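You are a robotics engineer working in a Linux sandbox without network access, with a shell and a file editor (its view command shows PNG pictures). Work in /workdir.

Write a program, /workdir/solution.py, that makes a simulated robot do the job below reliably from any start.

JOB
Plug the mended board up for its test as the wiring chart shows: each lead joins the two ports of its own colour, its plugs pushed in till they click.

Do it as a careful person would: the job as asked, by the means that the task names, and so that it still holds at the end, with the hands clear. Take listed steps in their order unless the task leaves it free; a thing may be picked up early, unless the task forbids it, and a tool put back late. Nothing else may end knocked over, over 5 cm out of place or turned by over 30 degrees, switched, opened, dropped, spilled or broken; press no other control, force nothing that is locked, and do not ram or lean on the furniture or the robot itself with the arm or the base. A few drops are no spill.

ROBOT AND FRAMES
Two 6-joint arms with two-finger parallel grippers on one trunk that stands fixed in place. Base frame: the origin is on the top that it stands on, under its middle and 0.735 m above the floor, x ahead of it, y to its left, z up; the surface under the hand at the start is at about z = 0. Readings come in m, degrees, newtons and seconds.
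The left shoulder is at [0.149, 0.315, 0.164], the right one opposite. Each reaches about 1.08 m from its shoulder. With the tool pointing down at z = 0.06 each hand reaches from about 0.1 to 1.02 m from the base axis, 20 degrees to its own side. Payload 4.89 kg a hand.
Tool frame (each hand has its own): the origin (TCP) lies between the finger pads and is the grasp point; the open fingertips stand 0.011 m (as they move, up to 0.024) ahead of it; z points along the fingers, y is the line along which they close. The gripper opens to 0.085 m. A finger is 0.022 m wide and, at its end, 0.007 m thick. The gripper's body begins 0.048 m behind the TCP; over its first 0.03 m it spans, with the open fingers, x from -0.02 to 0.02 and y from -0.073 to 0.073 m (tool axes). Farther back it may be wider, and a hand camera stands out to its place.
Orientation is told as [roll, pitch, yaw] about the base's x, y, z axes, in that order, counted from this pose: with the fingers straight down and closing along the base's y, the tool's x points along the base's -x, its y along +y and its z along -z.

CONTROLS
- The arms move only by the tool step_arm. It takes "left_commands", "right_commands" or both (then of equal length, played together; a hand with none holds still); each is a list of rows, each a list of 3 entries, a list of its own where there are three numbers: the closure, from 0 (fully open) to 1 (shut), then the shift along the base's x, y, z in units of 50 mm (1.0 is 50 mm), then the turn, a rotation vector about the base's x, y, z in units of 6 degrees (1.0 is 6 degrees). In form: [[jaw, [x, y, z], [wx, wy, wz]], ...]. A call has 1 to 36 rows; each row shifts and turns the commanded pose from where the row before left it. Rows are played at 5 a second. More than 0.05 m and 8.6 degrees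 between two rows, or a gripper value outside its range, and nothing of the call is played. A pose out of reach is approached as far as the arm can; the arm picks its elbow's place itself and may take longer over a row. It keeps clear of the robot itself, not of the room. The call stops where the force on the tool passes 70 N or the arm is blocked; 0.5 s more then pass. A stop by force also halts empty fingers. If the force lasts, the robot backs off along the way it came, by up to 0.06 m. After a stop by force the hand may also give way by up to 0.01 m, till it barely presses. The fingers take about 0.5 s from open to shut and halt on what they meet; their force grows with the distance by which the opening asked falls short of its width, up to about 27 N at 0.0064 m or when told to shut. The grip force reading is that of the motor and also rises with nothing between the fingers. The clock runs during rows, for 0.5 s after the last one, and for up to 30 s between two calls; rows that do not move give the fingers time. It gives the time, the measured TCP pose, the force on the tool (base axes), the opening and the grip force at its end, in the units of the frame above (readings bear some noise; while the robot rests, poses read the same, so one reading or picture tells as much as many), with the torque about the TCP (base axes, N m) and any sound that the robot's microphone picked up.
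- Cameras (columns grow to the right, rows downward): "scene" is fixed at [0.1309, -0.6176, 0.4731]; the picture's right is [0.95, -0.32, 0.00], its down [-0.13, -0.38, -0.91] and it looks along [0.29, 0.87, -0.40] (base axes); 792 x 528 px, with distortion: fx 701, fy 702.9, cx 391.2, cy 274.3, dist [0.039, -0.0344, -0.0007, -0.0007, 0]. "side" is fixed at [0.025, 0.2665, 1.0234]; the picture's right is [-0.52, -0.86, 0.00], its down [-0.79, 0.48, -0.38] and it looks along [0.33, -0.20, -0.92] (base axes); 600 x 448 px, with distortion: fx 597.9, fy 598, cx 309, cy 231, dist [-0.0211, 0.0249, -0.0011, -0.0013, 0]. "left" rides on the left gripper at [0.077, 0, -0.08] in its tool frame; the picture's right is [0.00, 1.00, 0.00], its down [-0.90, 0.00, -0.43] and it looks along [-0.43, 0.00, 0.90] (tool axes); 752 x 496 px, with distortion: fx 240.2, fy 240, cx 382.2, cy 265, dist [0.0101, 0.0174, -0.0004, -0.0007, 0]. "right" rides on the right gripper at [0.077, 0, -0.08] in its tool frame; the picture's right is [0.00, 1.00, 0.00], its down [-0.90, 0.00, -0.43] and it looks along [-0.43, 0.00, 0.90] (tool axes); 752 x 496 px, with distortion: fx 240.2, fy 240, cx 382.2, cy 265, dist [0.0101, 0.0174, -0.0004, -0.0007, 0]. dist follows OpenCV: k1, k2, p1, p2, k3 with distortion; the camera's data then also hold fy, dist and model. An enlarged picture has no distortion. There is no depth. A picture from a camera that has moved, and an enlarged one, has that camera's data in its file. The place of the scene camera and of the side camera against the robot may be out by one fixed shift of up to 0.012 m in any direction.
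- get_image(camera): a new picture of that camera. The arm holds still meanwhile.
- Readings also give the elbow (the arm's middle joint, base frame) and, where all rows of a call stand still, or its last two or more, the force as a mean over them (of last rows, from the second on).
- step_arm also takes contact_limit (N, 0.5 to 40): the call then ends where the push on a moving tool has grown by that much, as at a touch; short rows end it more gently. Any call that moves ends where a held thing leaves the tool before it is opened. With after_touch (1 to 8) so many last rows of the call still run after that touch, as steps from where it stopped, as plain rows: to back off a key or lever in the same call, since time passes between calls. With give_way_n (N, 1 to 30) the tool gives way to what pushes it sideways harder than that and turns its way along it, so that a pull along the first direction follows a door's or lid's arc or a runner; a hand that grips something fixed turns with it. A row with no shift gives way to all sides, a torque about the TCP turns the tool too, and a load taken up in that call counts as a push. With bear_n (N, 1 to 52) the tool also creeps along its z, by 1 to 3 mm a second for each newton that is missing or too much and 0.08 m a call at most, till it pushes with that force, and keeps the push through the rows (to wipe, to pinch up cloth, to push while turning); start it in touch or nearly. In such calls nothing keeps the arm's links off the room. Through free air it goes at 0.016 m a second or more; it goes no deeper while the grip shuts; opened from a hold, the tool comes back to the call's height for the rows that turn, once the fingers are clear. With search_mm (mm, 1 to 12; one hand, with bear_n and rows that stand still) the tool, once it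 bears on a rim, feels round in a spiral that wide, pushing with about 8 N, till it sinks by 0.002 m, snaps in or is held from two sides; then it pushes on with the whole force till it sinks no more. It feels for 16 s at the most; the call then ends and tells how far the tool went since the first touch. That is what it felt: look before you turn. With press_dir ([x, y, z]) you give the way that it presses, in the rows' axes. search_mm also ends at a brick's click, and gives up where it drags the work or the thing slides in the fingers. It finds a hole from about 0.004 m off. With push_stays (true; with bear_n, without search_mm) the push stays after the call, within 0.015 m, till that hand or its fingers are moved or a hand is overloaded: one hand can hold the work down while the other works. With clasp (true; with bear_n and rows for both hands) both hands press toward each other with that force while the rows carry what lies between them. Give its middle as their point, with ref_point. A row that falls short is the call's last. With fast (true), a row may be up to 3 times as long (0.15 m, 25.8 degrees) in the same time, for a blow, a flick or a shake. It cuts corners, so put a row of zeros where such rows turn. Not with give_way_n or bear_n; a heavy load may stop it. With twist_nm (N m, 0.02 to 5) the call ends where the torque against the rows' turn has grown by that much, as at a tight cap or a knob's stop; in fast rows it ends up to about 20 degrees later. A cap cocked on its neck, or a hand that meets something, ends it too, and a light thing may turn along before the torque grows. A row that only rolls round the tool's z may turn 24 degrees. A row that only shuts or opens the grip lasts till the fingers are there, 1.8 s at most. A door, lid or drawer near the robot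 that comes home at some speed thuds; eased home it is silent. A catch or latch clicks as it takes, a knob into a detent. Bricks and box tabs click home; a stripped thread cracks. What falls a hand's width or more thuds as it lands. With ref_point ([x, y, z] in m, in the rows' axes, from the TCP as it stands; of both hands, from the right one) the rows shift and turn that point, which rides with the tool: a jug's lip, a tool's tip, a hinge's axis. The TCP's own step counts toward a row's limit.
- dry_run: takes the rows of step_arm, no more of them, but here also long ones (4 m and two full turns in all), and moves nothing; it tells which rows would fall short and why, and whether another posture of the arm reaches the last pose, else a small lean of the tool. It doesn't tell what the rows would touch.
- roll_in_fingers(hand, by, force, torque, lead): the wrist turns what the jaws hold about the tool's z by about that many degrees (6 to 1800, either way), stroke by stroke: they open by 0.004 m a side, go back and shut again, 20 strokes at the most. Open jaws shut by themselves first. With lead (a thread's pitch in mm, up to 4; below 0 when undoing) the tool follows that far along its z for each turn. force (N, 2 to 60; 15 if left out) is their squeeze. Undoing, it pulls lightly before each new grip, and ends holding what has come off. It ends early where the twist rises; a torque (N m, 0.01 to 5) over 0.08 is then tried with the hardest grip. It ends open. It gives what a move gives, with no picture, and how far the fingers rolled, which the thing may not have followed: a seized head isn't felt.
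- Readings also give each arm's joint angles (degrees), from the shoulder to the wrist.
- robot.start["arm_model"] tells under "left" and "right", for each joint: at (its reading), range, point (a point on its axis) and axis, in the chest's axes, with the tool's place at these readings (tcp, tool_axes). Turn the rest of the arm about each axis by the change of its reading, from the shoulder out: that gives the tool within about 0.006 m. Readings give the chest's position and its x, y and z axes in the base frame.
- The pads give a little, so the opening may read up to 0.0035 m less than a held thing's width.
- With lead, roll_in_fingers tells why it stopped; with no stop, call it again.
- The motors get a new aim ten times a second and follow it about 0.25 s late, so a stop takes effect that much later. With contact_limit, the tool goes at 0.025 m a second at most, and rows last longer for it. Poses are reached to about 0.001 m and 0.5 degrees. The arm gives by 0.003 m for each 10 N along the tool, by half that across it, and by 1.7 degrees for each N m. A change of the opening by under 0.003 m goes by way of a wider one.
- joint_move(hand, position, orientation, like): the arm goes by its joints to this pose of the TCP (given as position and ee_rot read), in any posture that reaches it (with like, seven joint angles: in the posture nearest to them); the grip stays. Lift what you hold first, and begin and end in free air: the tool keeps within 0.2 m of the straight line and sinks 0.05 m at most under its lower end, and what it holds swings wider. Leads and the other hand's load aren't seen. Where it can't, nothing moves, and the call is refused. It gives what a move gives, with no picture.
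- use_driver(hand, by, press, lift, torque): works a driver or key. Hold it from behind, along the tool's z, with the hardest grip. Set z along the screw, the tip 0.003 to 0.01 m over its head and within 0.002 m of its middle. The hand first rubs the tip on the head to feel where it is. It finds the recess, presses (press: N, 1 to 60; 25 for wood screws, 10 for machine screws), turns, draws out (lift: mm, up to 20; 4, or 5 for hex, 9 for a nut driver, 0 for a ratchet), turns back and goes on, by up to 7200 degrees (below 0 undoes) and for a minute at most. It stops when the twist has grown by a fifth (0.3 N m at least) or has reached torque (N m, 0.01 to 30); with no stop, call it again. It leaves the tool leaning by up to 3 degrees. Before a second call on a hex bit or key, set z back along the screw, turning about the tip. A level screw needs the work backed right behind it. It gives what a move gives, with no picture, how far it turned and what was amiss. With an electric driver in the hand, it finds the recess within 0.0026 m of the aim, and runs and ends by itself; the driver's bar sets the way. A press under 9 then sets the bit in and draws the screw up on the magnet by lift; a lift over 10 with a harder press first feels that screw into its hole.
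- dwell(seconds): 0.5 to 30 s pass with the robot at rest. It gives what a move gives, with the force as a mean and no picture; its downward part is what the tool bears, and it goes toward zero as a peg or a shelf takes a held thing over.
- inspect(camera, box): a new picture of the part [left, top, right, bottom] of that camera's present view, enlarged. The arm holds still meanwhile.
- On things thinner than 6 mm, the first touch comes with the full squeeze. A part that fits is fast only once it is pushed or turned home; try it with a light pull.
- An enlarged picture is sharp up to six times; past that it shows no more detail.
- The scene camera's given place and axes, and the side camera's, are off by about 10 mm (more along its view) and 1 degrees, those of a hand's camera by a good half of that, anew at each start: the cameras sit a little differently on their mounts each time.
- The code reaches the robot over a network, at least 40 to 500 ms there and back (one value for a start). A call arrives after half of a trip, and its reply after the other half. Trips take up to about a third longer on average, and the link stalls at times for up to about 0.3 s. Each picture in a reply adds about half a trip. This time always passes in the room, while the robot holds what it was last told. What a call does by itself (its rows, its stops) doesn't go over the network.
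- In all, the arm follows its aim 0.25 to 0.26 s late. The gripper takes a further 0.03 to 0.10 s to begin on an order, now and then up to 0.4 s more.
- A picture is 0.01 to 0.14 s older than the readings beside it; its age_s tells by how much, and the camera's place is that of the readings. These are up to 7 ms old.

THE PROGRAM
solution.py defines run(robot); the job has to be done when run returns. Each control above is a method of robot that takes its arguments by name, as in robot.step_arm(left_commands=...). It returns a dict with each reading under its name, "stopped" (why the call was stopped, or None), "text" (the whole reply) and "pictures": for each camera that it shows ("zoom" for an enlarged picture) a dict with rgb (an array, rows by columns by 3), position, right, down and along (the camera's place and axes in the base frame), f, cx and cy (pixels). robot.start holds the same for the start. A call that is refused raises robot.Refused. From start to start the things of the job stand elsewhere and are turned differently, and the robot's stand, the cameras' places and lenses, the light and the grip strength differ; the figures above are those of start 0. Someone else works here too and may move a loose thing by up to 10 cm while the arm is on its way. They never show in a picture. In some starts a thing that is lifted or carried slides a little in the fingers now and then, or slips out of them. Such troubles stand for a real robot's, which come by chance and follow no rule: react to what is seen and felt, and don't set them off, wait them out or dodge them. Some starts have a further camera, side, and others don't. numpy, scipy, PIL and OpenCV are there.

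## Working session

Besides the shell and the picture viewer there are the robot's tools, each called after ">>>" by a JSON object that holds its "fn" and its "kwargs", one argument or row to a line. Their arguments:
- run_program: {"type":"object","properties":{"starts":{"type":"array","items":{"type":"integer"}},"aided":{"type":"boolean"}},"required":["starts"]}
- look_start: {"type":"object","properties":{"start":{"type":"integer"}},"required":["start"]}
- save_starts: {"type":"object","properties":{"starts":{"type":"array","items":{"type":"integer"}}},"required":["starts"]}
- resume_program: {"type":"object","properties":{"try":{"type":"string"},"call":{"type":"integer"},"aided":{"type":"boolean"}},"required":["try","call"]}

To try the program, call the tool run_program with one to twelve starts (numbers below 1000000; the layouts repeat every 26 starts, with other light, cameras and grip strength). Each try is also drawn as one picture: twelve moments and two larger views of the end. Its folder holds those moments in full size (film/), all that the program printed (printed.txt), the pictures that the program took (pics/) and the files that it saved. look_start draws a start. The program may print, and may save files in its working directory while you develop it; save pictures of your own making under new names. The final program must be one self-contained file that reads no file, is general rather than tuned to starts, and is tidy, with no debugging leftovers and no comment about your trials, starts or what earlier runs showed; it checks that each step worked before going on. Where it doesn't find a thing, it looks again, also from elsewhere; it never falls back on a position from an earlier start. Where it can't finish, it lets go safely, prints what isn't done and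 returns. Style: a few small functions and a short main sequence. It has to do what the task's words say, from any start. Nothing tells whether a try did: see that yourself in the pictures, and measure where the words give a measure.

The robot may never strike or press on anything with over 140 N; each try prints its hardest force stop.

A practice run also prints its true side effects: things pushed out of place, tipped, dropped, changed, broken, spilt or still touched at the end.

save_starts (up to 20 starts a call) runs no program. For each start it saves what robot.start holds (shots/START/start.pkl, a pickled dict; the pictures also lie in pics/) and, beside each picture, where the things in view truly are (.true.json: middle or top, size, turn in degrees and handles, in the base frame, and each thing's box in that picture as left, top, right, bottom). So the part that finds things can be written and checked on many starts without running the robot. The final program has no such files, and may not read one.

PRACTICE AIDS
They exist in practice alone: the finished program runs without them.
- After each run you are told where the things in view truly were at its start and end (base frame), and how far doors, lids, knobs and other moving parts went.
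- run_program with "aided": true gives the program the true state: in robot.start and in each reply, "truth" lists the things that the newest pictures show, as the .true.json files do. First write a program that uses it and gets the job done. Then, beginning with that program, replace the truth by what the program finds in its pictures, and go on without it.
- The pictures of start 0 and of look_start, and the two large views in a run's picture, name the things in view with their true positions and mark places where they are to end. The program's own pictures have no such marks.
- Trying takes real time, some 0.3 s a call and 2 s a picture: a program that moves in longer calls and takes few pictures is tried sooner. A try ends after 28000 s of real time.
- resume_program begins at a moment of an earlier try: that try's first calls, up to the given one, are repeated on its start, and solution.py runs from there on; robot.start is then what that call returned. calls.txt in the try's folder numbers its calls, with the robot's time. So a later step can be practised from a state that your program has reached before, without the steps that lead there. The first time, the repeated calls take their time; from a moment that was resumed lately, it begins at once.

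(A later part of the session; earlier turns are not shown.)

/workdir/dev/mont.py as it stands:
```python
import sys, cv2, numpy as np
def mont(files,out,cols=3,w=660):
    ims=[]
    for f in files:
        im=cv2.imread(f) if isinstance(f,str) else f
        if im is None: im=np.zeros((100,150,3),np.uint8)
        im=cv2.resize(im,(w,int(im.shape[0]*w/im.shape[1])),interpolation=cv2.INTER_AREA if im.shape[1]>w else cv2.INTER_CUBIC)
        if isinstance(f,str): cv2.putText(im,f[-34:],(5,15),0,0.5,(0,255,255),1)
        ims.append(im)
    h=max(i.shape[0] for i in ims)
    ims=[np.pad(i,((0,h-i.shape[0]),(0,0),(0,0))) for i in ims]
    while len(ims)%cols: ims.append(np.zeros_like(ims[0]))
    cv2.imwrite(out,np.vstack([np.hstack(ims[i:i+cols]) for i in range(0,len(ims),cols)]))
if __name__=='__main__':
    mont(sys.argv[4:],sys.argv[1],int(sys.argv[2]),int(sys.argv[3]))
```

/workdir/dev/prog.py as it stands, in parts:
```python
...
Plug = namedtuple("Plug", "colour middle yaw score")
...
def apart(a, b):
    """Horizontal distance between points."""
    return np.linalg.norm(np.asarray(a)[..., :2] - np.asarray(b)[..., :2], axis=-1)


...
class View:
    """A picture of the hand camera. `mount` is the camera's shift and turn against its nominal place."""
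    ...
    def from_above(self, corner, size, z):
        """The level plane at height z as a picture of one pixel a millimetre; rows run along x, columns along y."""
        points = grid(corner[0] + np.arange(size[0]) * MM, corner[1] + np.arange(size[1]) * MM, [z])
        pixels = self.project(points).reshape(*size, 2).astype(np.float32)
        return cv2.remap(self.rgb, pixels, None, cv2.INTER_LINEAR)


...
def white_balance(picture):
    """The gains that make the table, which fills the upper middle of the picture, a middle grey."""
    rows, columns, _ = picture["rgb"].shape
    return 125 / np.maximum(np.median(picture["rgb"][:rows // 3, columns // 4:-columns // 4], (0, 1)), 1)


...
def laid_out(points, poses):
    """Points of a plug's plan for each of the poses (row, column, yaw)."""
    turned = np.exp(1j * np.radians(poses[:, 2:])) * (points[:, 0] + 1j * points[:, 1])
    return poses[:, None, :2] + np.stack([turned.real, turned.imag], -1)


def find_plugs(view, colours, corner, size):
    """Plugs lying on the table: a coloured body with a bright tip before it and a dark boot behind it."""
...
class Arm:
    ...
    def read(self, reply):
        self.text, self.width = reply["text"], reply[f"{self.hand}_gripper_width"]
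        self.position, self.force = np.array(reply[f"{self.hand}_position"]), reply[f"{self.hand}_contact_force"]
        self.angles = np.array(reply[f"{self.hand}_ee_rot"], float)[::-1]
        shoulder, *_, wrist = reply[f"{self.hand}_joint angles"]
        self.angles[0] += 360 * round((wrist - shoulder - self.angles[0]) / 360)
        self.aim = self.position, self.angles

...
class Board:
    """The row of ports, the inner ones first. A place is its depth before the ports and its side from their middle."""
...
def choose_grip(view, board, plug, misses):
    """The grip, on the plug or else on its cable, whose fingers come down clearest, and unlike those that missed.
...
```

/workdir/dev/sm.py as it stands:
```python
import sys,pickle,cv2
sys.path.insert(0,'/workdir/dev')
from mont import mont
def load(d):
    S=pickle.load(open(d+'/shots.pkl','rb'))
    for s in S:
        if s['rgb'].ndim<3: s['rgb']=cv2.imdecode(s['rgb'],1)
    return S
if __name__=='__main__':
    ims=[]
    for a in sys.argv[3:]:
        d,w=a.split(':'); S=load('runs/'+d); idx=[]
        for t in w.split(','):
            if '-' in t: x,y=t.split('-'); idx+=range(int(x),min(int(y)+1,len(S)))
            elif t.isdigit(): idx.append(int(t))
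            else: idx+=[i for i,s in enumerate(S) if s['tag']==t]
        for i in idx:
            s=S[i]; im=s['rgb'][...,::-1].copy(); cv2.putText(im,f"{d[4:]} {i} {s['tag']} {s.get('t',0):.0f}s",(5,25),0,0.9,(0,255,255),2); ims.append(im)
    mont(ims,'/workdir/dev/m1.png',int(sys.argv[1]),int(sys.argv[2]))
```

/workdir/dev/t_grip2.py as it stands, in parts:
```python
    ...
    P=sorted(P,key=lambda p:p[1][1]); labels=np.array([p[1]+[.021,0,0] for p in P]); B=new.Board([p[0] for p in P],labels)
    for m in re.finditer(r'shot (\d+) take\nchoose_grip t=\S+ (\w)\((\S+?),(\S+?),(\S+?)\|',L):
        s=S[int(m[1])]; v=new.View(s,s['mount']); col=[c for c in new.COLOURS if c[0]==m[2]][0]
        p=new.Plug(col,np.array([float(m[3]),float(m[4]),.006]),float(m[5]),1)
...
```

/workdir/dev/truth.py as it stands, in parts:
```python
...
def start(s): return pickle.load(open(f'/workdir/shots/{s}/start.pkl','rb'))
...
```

>>> {"fn": "run_program", "kwargs": {
  "starts": [9119,9120,9121,9122,9123,9124,9125]
}}

```text
start 9119: the program ran to its end; ended at 334 s after 203 calls; force stops 0; side effects: none; picture: runs/049_start9119/film.png
truly, at the start (base frame, m): blue lead middle [0.318, 0.316, 0.003]; blue plug middle [0.415, 0.352, 0.006], turned -124.0 degrees; blue plug middle [0.386, 0.308, 0.006], turned -124.0 degrees; green lead middle [0.232, 0.434, 0.003]; green plug middle [0.307, 0.501, 0.006], turned -63.0 degrees; green plug middle [0.331, 0.455, 0.006], turned -63.0 degrees; yellow lead middle [0.296, 0.083, 0.003]; yellow plug middle [0.392, 0.049, 0.006], turned -125.0 degrees; yellow plug middle [0.362, 0.006, 0.006], turned -125.0 degrees; red lead middle [0.253, 0.348, 0.003]; red plug middle [0.336, 0.405, 0.006], turned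 -70.0 degrees; red plug middle [0.353, 0.357, 0.006], turned -70.0 degrees; red scrap tray middle [0.37, 0.695, 0.014], turned -90.0 degrees; new copper stator middle [0.46, 0.815, 0.019], turned -90.0 degrees; burnt stator middle [0.285, 0.815, 0.019], turned -90.0 degrees; blue relay middle [0.375, -0.15, 0.014], turned -90.0 degrees
truly, at the end (base frame, m): blue lead middle [0.367, 0.428, 0.032]; blue plug middle [0.429, 0.336, 0.032], turned -90.0 degrees; blue plug middle [0.429, 0.525, 0.032], turned -90.0 degrees; green lead middle [0.336, 0.356, 0.017]; green plug middle [0.429, 0.42, 0.032], turned -90.0 degrees; green plug middle [0.429, 0.292, 0.032], turned -90.0 degrees; yellow lead middle [0.336, 0.184, 0.016]; yellow plug middle [0.429, 0.248, 0.032], turned -90.0 degrees; yellow plug middle [0.429, 0.12, 0.032], turned -90.0 degrees; red lead middle [0.356, 0.109, 0.03]; red plug middle [0.429, 0.015, 0.032], turned -90.0 degrees; red plug middle [0.429, 0.204, 0.032], turned -90.0 degrees; wiring chart middle [0.646, 0.277, 0.133], turned -91.0 degrees; power board leaflet middle [0.599, -0.39, 0.133], turned -90.0 degrees; white block capacitor middle [0.375, -0.22, 0.018], turned -90.0 degrees; finned heat sink middle [0.265, -0.205, 0.02], turned -90.0 degrees
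All four leads are plugged in.

start 9120: the program ran to its end; ended at 334 s after 209 calls; force stops 0; side effects: none; picture: runs/049_start9120/film.png
truly, at the start (base frame, m): blue lead middle [0.209, 0.07, 0.003]; blue plug middle [0.281, 0.091, 0.006], turned -55.0 degrees; blue plug middle [0.311, 0.048, 0.006], turned -55.0 degrees; green lead middle [0.234, 0.295, 0.003]; green plug middle [0.296, 0.373, 0.006], turned -56.0 degrees; green plug middle [0.33, 0.331, 0.006], turned -56.0 degrees; yellow lead middle [0.148, 0.027, 0.003]; yellow plug middle [0.248, 0.041, 0.006], turned -97.0 degrees; yellow plug middle [0.241, -0.01, 0.006], turned -97.0 degrees; red lead middle [0.184, 0.257, 0.004]; red plug middle [0.287, 0.249, 0.006], turned -109.0 degrees; red plug middle [0.266, 0.2, 0.006], turned -108.0 degrees; wiring chart middle [0.592, 0.155, 0.133], turned -89.0 degrees; new copper stator middle [0.41, 0.715, 0.019], turned -90.0 degrees; red scrap tray middle [0.32, 0.595, 0.014], turned -90.0 degrees; burnt stator middle [0.235, 0.715, 0.019], turned -90.0 degrees
truly, at the end (base frame, m): blue lead middle [0.361, 0.357, 0.022]; blue plug middle [0.379, 0.236, 0.032], turned -90.0 degrees; blue plug middle [0.379, 0.425, 0.032], turned -90.0 degrees; green lead middle [0.286, 0.255, 0.017]; green plug middle [0.379, 0.32, 0.032], turned -90.0 degrees; green plug middle [0.379, 0.192, 0.032], turned -90.0 degrees; yellow lead middle [0.285, 0.084, 0.017]; yellow plug middle [0.379, 0.148, 0.032], turned -89.0 degrees; yellow plug middle [0.379, 0.02, 0.032], turned -91.0 degrees; red lead middle [0.336, -0.001, 0.027]; red plug middle [0.379, -0.085, 0.032], turned -90.0 degrees; red plug middle [0.379, 0.104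, 0.032], turned -90.0 degrees; wiring chart middle [0.592, 0.155, 0.133], turned -89.0 degrees; white block capacitor middle [0.325, -0.32, 0.018], turned -90.0 degrees; power board leaflet middle [0.549, -0.49, 0.133], turned -90.0 degrees; finned heat sink middle [0.215, -0.305, 0.02], turned -90.0 degrees
All four leads are plugged in.

start 9121: the program ran to its end; ended at 378 s after 238 calls; force stops 0; side effects: none; picture: runs/049_start9121/film.png
truly, at the start (base frame, m): blue lead middle [0.201, 0.065, 0.003]; blue plug middle [0.284, 0.123, 0.006], turned -70.0 degrees; blue plug middle [0.302, 0.075, 0.006], turned -70.0 degrees; green lead middle [0.23, 0.296, 0.003]; green plug middle [0.306, 0.363, 0.006], turned -64.0 degrees; green plug middle [0.329, 0.317, 0.006], turned -64.0 degrees; yellow lead middle [0.224, -0.126, 0.003]; yellow plug middle [0.307, -0.068, 0.006], turned -70.0 degrees; yellow plug middle [0.324, -0.117, 0.006], turned -70.0 degrees; red lead middle [0.185, 0.185, 0.003]; red plug middle [0.255, 0.258, 0.006], turned -59.0 degrees; red plug middle [0.282, 0.213, 0.006], turned -59.0 degrees; red scrap tray middle [0.32, 0.595, 0.014], turned -90.0 degrees; new copper stator middle [0.41, 0.715, 0.019], turned -90.0 degrees; wiring chart middle [0.602, 0.178, 0.133], turned -90.0 degrees; burnt stator middle [0.235, 0.715, 0.019], turned -90.0 degrees
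truly, at the end (base frame, m): blue lead middle [0.307, 0.334, 0.032]; blue plug middle [0.379, 0.236, 0.032], turned -90.0 degrees; blue plug middle [0.379, 0.425, 0.032], turned -90.0 degrees; green lead middle [0.286, 0.256, 0.016]; green plug middle [0.379, 0.32, 0.032], turned -90.0 degrees; green plug middle [0.379, 0.192, 0.032], turned -90.0 degrees; yellow lead middle [0.285, 0.084, 0.018]; yellow plug middle [0.379, 0.148, 0.032], turned -90.0 degrees; yellow plug middle [0.379, 0.02, 0.032], turned -90.0 degrees; red lead middle [0.336, -0.001, 0.028]; red plug middle [0.379, -0.085, 0.032], turned -89.0 degrees; red plug middle [0.379, 0.104, 0.032], turned -90.0 degrees; wiring chart middle [0.602, 0.178, 0.133], turned -90.0 degrees; white block capacitor middle [0.325, -0.32, 0.018], turned -90.0 degrees; power board leaflet middle [0.549, -0.49, 0.133], turned -90.0 degrees; finned heat sink middle [0.215, -0.305, 0.02], turned -90.0 degrees
All four leads are plugged in.

start 9122: the program ran to its end; ended at 318 s after 204 calls; force stops 0; side effects: none; picture: runs/049_start9122/film.png
truly, at the start (base frame, m): blue lead middle [0.23, 0.074, 0.003]; blue plug middle [0.331, 0.072, 0.006], turned -106.0 degrees; blue plug middle [0.317, 0.022, 0.006], turned -106.0 degrees; green lead middle [0.242, 0.458, 0.003]; green plug middle [0.343, 0.457, 0.006], turned -106.0 degrees; green plug middle [0.329, 0.407, 0.006], turned -106.0 degrees; yellow lead middle [0.193, -0.051, 0.003]; yellow plug middle [0.291, -0.027, 0.006], turned -92.0 degrees; yellow plug middle [0.29, -0.079, 0.006], turned -92.0 degrees; red lead middle [0.195, 0.216, 0.003]; red plug middle [0.296, 0.22, 0.006], turned -103.0 degrees; red plug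 middle [0.285, 0.169, 0.006], turned -103.0 degrees; red scrap tray middle [0.32, 0.595, 0.014], turned -90.0 degrees; new copper stator middle [0.41, 0.715, 0.019], turned -90.0 degrees; wiring chart middle [0.603, 0.18, 0.133], turned -89.0 degrees; burnt stator middle [0.235, 0.715, 0.019], turned -90.0 degrees
truly, at the end (base frame, m): blue lead middle [0.306, 0.334, 0.032]; blue plug middle [0.379, 0.236, 0.032], turned -90.0 degrees; blue plug middle [0.379, 0.425, 0.032], turned -90.0 degrees; green lead middle [0.286, 0.256, 0.016]; green plug middle [0.379, 0.32, 0.032], turned -90.0 degrees; green plug middle [0.379, 0.192, 0.032], turned -90.0 degrees; yellow lead middle [0.286, 0.084, 0.016]; yellow plug middle [0.379, 0.148, 0.032], turned -90.0 degrees; yellow plug middle [0.379, 0.02, 0.032], turned -90.0 degrees; red lead middle [0.306, 0.009, 0.03]; red plug middle [0.379, -0.085, 0.032], turned -90.0 degrees; red plug middle [0.379, 0.104, 0.032], turned -90.0 degrees; wiring chart middle [0.603, 0.18, 0.133], turned -89.0 degrees; power board leaflet middle [0.549, -0.49, 0.133], turned -90.0 degrees; white block capacitor middle [0.325, -0.32, 0.018], turned -90.0 degrees; finned heat sink middle [0.215, -0.305, 0.02], turned -90.0 degrees
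All four leads are plugged in.

start 9123: the program ran to its end; ended at 347 s after 211 calls; force stops 0; side effects: none; picture: runs/049_start9123/film.png
truly, at the start (base frame, m): blue lead middle [0.27, 0.053, 0.003]; blue plug middle [0.344, 0.122, 0.006], turned -62.0 degrees; blue plug middle [0.369, 0.076, 0.006], turned -61.0 degrees; green lead middle [0.139, 0.289, 0.003]; green plug middle [0.219, 0.35, 0.006], turned -68.0 degrees; green plug middle [0.239, 0.302, 0.006], turned -68.0 degrees; yellow lead middle [0.225, -0.03, 0.003]; yellow plug middle [0.325, -0.047, 0.006], turned -114.0 degrees; yellow plug middle [0.303, -0.093, 0.006], turned -116.0 degrees; red lead middle [0.205, 0.239, 0.003]; red plug middle [0.311, 0.249, 0.006], turned -117.0 degrees; red plug middle [0.288, 0.203, 0.006], turned -117.0 degrees; new copper stator middle [0.41, 0.715, 0.019], turned -90.0 degrees; red scrap tray middle [0.32, 0.595, 0.014], turned -90.0 degrees; blower motor leaflet middle [0.584, 0.88, 0.133], turned -90.0 degrees; wiring chart middle [0.597, 0.168, 0.133], turned -89.0 degrees
truly, at the end (base frame, m): blue lead middle [0.305, 0.333, 0.032]; blue plug middle [0.379, 0.236, 0.032], turned -90.0 degrees; blue plug middle [0.379, 0.425, 0.032], turned -90.0 degrees; green lead middle [0.286, 0.256, 0.016]; green plug middle [0.379, 0.32, 0.032], turned -90.0 degrees; green plug middle [0.379, 0.192, 0.032], turned -90.0 degrees; yellow lead middle [0.286, 0.084, 0.017]; yellow plug middle [0.379, 0.148, 0.032], turned -90.0 degrees; yellow plug middle [0.379, 0.02, 0.032], turned -90.0 degrees; red lead middle [0.31, -0.007, 0.03]; red plug middle [0.379, -0.085, 0.032], turned -90.0 degrees; red plug middle [0.379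, 0.104, 0.032], turned -90.0 degrees; wiring chart middle [0.597, 0.168, 0.133], turned -89.0 degrees; power board leaflet middle [0.549, -0.49, 0.133], turned -90.0 degrees; white block capacitor middle [0.325, -0.32, 0.018], turned -90.0 degrees; blue relay middle [0.325, -0.25, 0.014], turned -90.0 degrees
All four leads are plugged in.

start 9124: the program ran to its end; ended at 405 s after 224 calls; force stops 0; side effects: none; picture: runs/049_start9124/film.png
truly, at the start (base frame, m): blue lead middle [0.25, 0.174, 0.003]; blue plug middle [0.352, 0.201, 0.006], turned -109.0 degrees; blue plug middle [0.335, 0.152, 0.006], turned -109.0 degrees; green lead middle [0.215, 0.307, 0.003]; green plug middle [0.289, 0.375, 0.006], turned -62.0 degrees; green plug middle [0.313, 0.329, 0.006], turned -63.0 degrees; yellow lead middle [0.255, -0.072, 0.003]; yellow plug middle [0.353, -0.046, 0.006], turned -90.0 degrees; yellow plug middle [0.353, -0.098, 0.006], turned -90.0 degrees; red lead middle [0.186, 0.208, 0.003]; red plug middle [0.267, 0.243, 0.006], turned -84.0 degrees; red plug middle [0.291, 0.229, 0.006], turned -73.0 degrees; wiring chart middle [0.596, 0.155, 0.133], turned -89.0 degrees; red scrap tray middle [0.32, 0.595, 0.014], turned -90.0 degrees; new copper stator middle [0.41, 0.715, 0.019], turned -90.0 degrees; blue relay middle [0.325, -0.25, 0.014], turned -90.0 degrees
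truly, at the end (base frame, m): blue lead middle [0.309, 0.333, 0.029]; blue plug middle [0.379, 0.236, 0.032], turned -90.0 degrees; blue plug middle [0.379, 0.425, 0.033], turned -90.0 degrees; green lead middle [0.286, 0.256, 0.016]; green plug middle [0.379, 0.32, 0.032], turned -90.0 degrees; green plug middle [0.379, 0.192, 0.032], turned -90.0 degrees; yellow lead middle [0.285, 0.084, 0.017]; yellow plug middle [0.379, 0.148, 0.032], turned -89.0 degrees; yellow plug middle [0.379, 0.02, 0.032], turned -91.0 degrees; red lead middle [0.336, 0.0, 0.027]; red plug middle [0.379, -0.085, 0.032], turned -90.0 degrees; red plug middle [0.379, 0.104, 0.032], turned -90.0 degrees; wiring chart middle [0.596, 0.155, 0.133], turned -89.0 degrees; power board leaflet middle [0.549, -0.49, 0.133], turned -90.0 degrees; white block capacitor middle [0.325, -0.32, 0.018], turned -90.0 degrees; blue relay middle [0.325, -0.25, 0.014], turned -90.0 degrees
All four leads are plugged in.

start 9125: the program ran to its end; ended at 442 s after 224 calls; force stops 0; side effects: none; picture: runs/049_start9125/film.png
truly, at the start (base frame, m): blue lead middle [0.202, 0.185, 0.004]; blue plug middle [0.302, 0.198, 0.007], turned -100.0 degrees; blue plug middle [0.291, 0.122, 0.006], turned -113.0 degrees; green lead middle [0.277, 0.31, 0.003]; green plug middle [0.37, 0.303, 0.006], turned -97.0 degrees; green plug middle [0.364, 0.251, 0.006], turned -97.0 degrees; yellow lead middle [0.211, -0.022, 0.003]; yellow plug middle [0.307, -0.055, 0.006], turned -124.0 degrees; yellow plug middle [0.278, -0.098, 0.006], turned -124.0 degrees; red lead middle [0.216, 0.181, 0.005]; red plug middle [0.274, 0.264, 0.006], turned -52.0 degrees; red plug middle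 [0.307, 0.226, 0.006], turned -49.0 degrees; new copper stator middle [0.41, 0.715, 0.019], turned -90.0 degrees; red scrap tray middle [0.32, 0.595, 0.014], turned -90.0 degrees; wiring chart middle [0.595, 0.251, 0.133], turned -90.0 degrees; burnt stator middle [0.235, 0.715, 0.019], turned -90.0 degrees
truly, at the end (base frame, m): blue lead middle [0.309, 0.336, 0.033]; blue plug middle [0.379, 0.236, 0.032], turned -90.0 degrees; blue plug middle [0.379, 0.425, 0.032], turned -90.0 degrees; green lead middle [0.288, 0.268, 0.017]; green plug middle [0.379, 0.32, 0.032], turned -90.0 degrees; green plug middle [0.379, 0.192, 0.032], turned -90.0 degrees; yellow lead middle [0.286, 0.084, 0.017]; yellow plug middle [0.379, 0.148, 0.032], turned -90.0 degrees; yellow plug middle [0.379, 0.02, 0.032], turned -90.0 degrees; red lead middle [0.335, 0.001, 0.027]; red plug middle [0.379, -0.085, 0.032], turned -90.0 degrees; red plug middle [0.379, 0.104, 0.032], turned -90.0 degrees; wiring chart middle [0.595, 0.251, 0.133], turned -90.0 degrees; power board leaflet middle [0.549, -0.49, 0.133], turned -90.0 degrees; white block capacitor middle [0.325, -0.32, 0.018], turned -90.0 degrees; blue relay middle [0.325, -0.25, 0.014], turned -90.0 degrees
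All four leads are plugged in.
```

```bash
cd /workdir; cmp solution.py dev/solution_v8.py && cmp solution.py runs/049_start9125/solution.py && echo same; ls runs/048_start9114; cut -d' ' -f4- runs/04[789]*/calls.txt | sort | uniq -c | sort -rn | head -20; cat dev/sv2.py; ls runs/048_start9114/pics | grep png | tr '\n' ' '; echo; ls runs/047_start9111/pics | grep png | tr '\n' ' '; for d in runs/04[789]*; do echo -n "$(basename $d | cut -c10-):$(grep -c get_image $d/calls.txt)/$(grep -c inspect $d/calls.txt) "; done
```

```text
same
calls.txt
film
film.png
pics
printed.txt
solution.py
   3992 step_arm
    727 inspect
    602 dry_run
    523 get_image
# top-down crops of the survey pictures of a run without the hook: sv2.py cols width run x y first last
import sys,json,glob,cv2; sys.path.insert(0,'/workdir/dev')
from prog import *
from mont import mont
d=sys.argv[3]; c=np.array([float(sys.argv[4]),float(sys.argv[5])]); ims=[]; last=None
for f in sorted(glob.glob(f'runs/{d}/pics/*_left.json')):
    p=json.load(open(f)); n=int(f.split('/')[-1][:3])
    if n<10 or abs(p['position'][0]-(c[0]+.011-.04-.06))>.02 and False: continue
    if last is not None and n==last+1: last=n; continue
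    last=n
    if not int(sys.argv[6])<=n<=int(sys.argv[7]): continue
    p={k:np.array(v) if isinstance(v,list) else v for k,v in p.items()}; p['rgb']=cv2.imread(f[:-4]+'png')[...,::-1]
    top=View(p,np.zeros(6)).from_above(np.array([c[0]-.33,c[1]-.32]),(380,640),0.01)[::-1,::-1,::-1].astype(np.uint8).copy()
    cv2.putText(top,f"{n}",(5,370),0,0.8,(0,255,255),2); ims.append(top)
print(len(ims)); mont(ims[:int(sys.argv[1])*6],'/workdir/dev/m1.png',int(sys.argv[1]),int(sys.argv[2]))
000_left.png 000_right.png 000_scene.png 000_side.png 005_left.png 007_left.png 010_left.png 012_left.png 015_left.png 017_left.png 019_left.png 022_left.png 024_left.png 027_left.png 029_zoom.png 046_left.png 048_zoom.png 066_left.png 068_zoom.png 086_zoom.png 093_left.png 096_zoom.png 106_zoom.png 113_left.png 116_zoom.png 131_zoom.png 133_zoom.png 135_zoom.png 138_zoom.png 140_zoom.png 142_zoom.png 144_zoom.png 146_zoom.png 149_left.png 151_zoom.png 166_left.png 168_zoom.png 184_zoom.png 191_left.png 193_zoom.png 203_zoom.png 209_left.png 212_zoom.png 226_left.png 228_zoom.png 238_zoom.png 244_left.png 246_zoom.png 256_zoom.png 263_left.png 265_zoom.png 274_zoom.png 281_left.png 283_zoom.png 293_zoom.png 299_left.png 301_zoom.png 316_zoom.png 323_left.png 325_zoom.png 338_zoom.png 344_zoom.png 346_zoom.png 348_zoom.png 350_zoom.png 352_zoom.png 354_zoom.png 356_zoom.png 359_zoom.png 
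000_left.png 000_right.png 000_scene.png 000_side.png 005_left.png 007_left.png 010_left.png 012_left.png 015_left.png 017_left.png 019_left.png 022_left.png 024_left.png 027_left.png 029_zoom.png 046_left.png 048_zoom.png 064_left.png 067_zoom.png 082_left.png 085_zoom.png 095_zoom.png 104_left.png 106_zoom.png 123_zoom.png 130_left.png 132_zoom.png 142_zoom.png 149_left.png 151_zoom.png 167_zoom.png 169_zoom.png 171_zoom.png 173_zoom.png 175_zoom.png 177_zoom.png 180_zoom.png 182_zoom.png 184_left.png 186_zoom.png 202_zoom.png 209_left.png 211_zoom.png 221_zoom.png 227_left.png 229_zoom.png 239_zoom.png 246_left.png 248_zoom.png 258_zoom.png 264_left.png 266_zoom.png 276_zoom.png 282_left.png 285_zoom.png 294_zoom.png 301_left.png 303_zoom.png 312_zoom.png 319_left.png 321_zoom.png 331_zoom.png 337_zoom.png 339_zoom.png 341_zoom.png 343_zoom.png 345_zoom.png 347_zoom.png 349_zoom.png 352_zoom.png 9100:19/26 9101:21/28 9102:19/26 9103:19/26 9104:19/26 9105:20/27 9106:20/27 9107:21/28 9108:20/27 9109:22/29 9110:20/28 9111:24/42 9112:20/27 9113:19/26 9114:24/41 9115:20/27 9116:19/26 9117:20/27 9118:20/27 9119:19/26 9120:19/26 9121:21/28 9122:19/26 9123:19/26 9124:20/27 9125:20/27 
```

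```bash
cd /workdir; python3 dev/sv2.py 4 400 048_start9114 0.379 0.17 20 230; cp dev/m1.png dev/m3.png; python3 dev/sv2.py 4 400 047_start9111 0.379 0.22 20 230; cp dev/m1.png dev/m4.png
python3 - <<'EOF'
import cv2,numpy as np,sys
sys.path.insert(0,'/workdir/dev')
from mont import mont
a,b=cv2.imread('dev/m3.png'),cv2.imread('dev/m4.png'); cv2.imwrite('dev/m1.png',np.vstack([a,np.zeros((15,a.shape[1],3),np.uint8),b]))
ims=[]
for d,ns in (('048_start9114',[344,346,348,350,352,354,356,359]),('047_start9111',[337,339,341,343,345,347,349,352])):
    ims+=[cv2.imread(f'runs/{d}/pics/{n:03d}_zoom.png') for n in ns]
mont(ims,'/workdir/dev/m2.png',4,380)
EOF
sed -n 95,125p runs/048_start9114/calls.txt | tr '\n' ';'; echo; sed -n 128,155p runs/047_start9111/calls.txt | tr '\n' ';'
```

```text
12
12
95 169.9 s dry_run;96 170.1 s dry_run;97 173.0 s step_arm;98 176.5 s step_arm;99 178.7 s step_arm;100 180.6 s step_arm;101 181.6 s step_arm;102 184.5 s step_arm;103 187.8 s step_arm;104 189.3 s step_arm;105 190.6 s step_arm;106 193.7 s step_arm;107 193.8 s inspect;108 195.7 s step_arm;109 195.9 s inspect;110 197.8 s step_arm;111 197.9 s inspect;112 199.6 s step_arm;113 199.8 s inspect;114 201.5 s step_arm;115 201.6 s inspect;116 203.3 s step_arm;117 203.4 s inspect;118 205.3 s step_arm;119 205.5 s inspect;120 207.6 s step_arm;121 207.8 s inspect;122 210.8 s step_arm;123 211.0 s get_image;124 214.5 s step_arm;125 214.6 s inspect;
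128 203.3 s dry_run;129 204.5 s step_arm;130 208.2 s step_arm;131 209.0 s step_arm;132 211.1 s step_arm;133 212.3 s step_arm;134 213.1 s step_arm;135 214.7 s step_arm;136 217.8 s step_arm;137 219.2 s step_arm;138 220.3 s step_arm;139 223.1 s step_arm;140 223.1 s inspect;141 225.0 s step_arm;142 225.1 s inspect;143 226.7 s step_arm;144 226.8 s inspect;145 228.2 s step_arm;146 228.3 s inspect;147 229.7 s step_arm;148 229.8 s inspect;149 231.3 s step_arm;150 231.3 s inspect;151 233.0 s step_arm;152 233.0 s inspect;153 234.9 s step_arm;154 234.9 s inspect;155 237.8 s step_arm;
```

View /workdir/dev/m1.png

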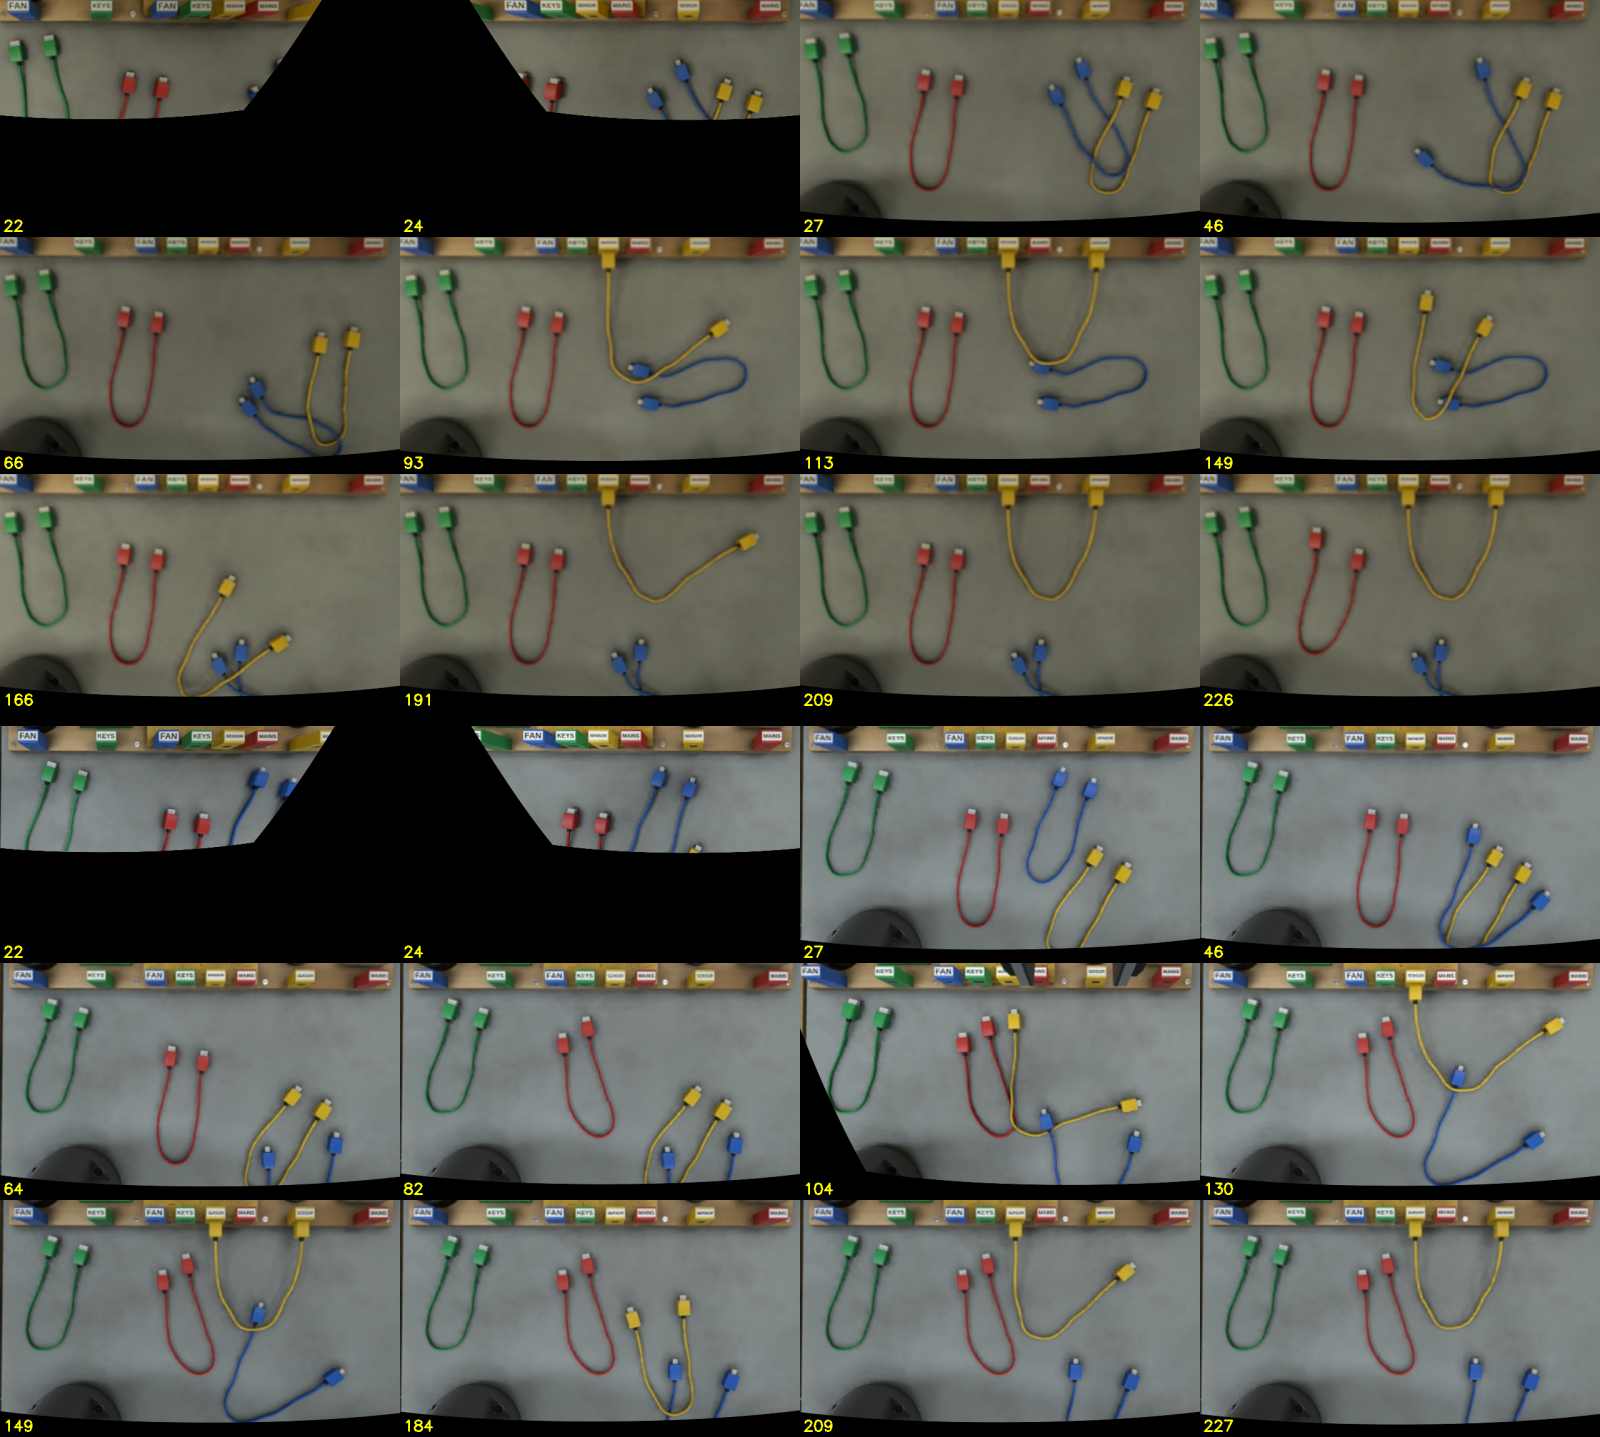

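View /workdir/dev/m2.png

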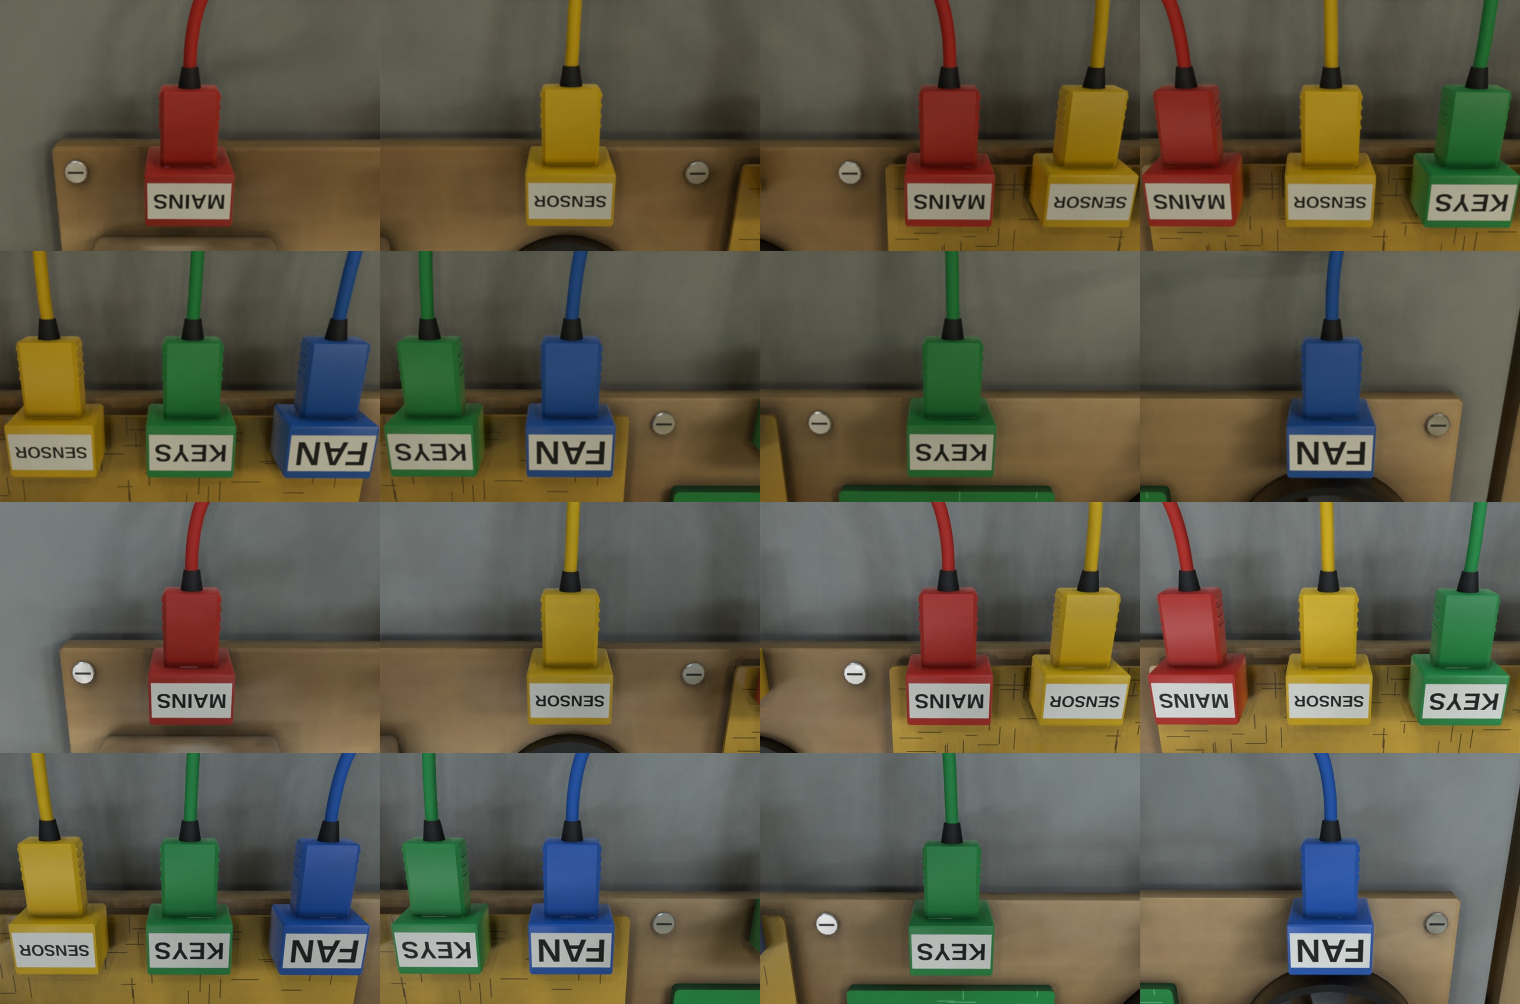

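```bash
cd /workdir; cat > dev/t_trap.py <<'EOF'
import sys,json,glob,cv2,pickle; sys.path.insert(0,'/workdir/dev')
from prog import *
from mont import mont
from sm import load
def pic(d,n,cam):
    f=f'runs/{d}/pics/{n:03d}_{cam}'; p=json.load(open(f+'.json')); p={k:np.array(v) if isinstance(v,list) else v for k,v in p.items()}; p['rgb']=cv2.imread(f+'.png')[...,::-1]; return p
def board(x,yc):
    U={'red':(-.255,-.066),'yellow':(-.15,-.022),'green':(.022,.15),'blue':(.066,.255)}
    L=sorted(((u,c) for c in U for u in U[c])); B=Board([c for u,c in L],np.array([[x+.02,yc+u,.044] for u,c in L]))
    for p in B.ports: p.plugged=p.colour=='yellow'
    return B
C=[]
for d,n,x,yc in (('048_start9114',116,.379,.17),('047_start9111',151,.379,.22)):
    v=View(pic(d,n,'zoom'),np.zeros(6),white_balance(pic(d,5,'left'))); B=board(x,yc)
    P=find_plugs(v,['blue'],np.array([.1,-.1]),(250,400)); C.append((d,v,B,min(P,key=lambda p:apart(p.middle,v.origin-[.137,0,0]+[.154,0,0]*np.zeros(3)))if 0 else max(P,key=lambda p:p.middle[0])))
for d,t in (('046_start7808',None),('044_start7809',None),('044_start7820',None),('046_start7818',None)):
    import re
    S=load('runs/'+d); L=open(f'runs/{d}/log.txt').read(); Pt=pickle.load(open(f'runs/{d}/ports.pkl','rb')); c=np.mean([p[1] for p in Pt],0)
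    k=[m.start() for m in re.finditer('plug_in.*OK',L)]
    for m in re.finditer(r'shot (\d+) take\nchoose_grip t=\S+ b\((\S+?),(\S+?),(\S+?)\|',L[k[1]:k[2]]):
        s=S[int(m[1])]; C.append((d,View(s,s['mount'],white_balance(S[0])),board(c[0]+.001,c[1]),Plug('blue',np.array([float(m[2]),float(m[3]),.006]),float(m[4]),1)))
ims=[]
for d,v,B,p in C:
    g=choose_grip(v,B,p,[]); print(d,p.middle,round(p.yaw),g)
    top=cv2.resize(v.from_above(p.middle[:2]-.07,(140,140),.004),None,fx=3,fy=3).clip(0,255).astype(np.uint8)
    for s in (-1,1):
        q=laid_out(np.array([[-11,s*g.opening/2],[11,s*g.opening/2],[11,s*(g.opening/2+7)],[-11,s*(g.opening/2+7)]])+g[:2],np.array([[70,70,p.yaw]]))[0]
        cv2.polylines(top,[(q[:,::-1]*3).round().astype(np.int32)],True,(255,255,255),1)
    top=top[::-1,::-1,::-1].copy(); cv2.putText(top,d[4:],(5,410),0,0.7,(0,255,255),2); ims.append(top)
mont(ims,'/workdir/dev/m1.png',4,400)
EOF
python3 dev/t_trap.py
```

```text
048_start9114 [0.21925 0.10475 0.006  ] 72 Grip(along=-5, side=0, height=4, opening=34, lean=0)
047_start9111 [0.24825 0.12725 0.006  ] -13 Grip(along=-3, side=3, height=0, opening=27, lean=0)
046_start7808 [0.234 0.076 0.006] 16 Grip(along=-32, side=0, height=0, opening=20, lean=0)
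044_start7809 [0.253 0.111 0.006] 17 Grip(along=-3, side=-3, height=0, opening=27, lean=0)
044_start7809 [0.252 0.11  0.006] 18 Grip(along=-3, side=-3, height=0, opening=27, lean=0)
044_start7820 [0.199 0.11  0.006] 18 Grip(along=-5, side=-3, height=0, opening=34, lean=0)
046_start7818 [0.258 0.089 0.006] 16 Grip(along=-5, side=0, height=0, opening=34, lean=0)
```

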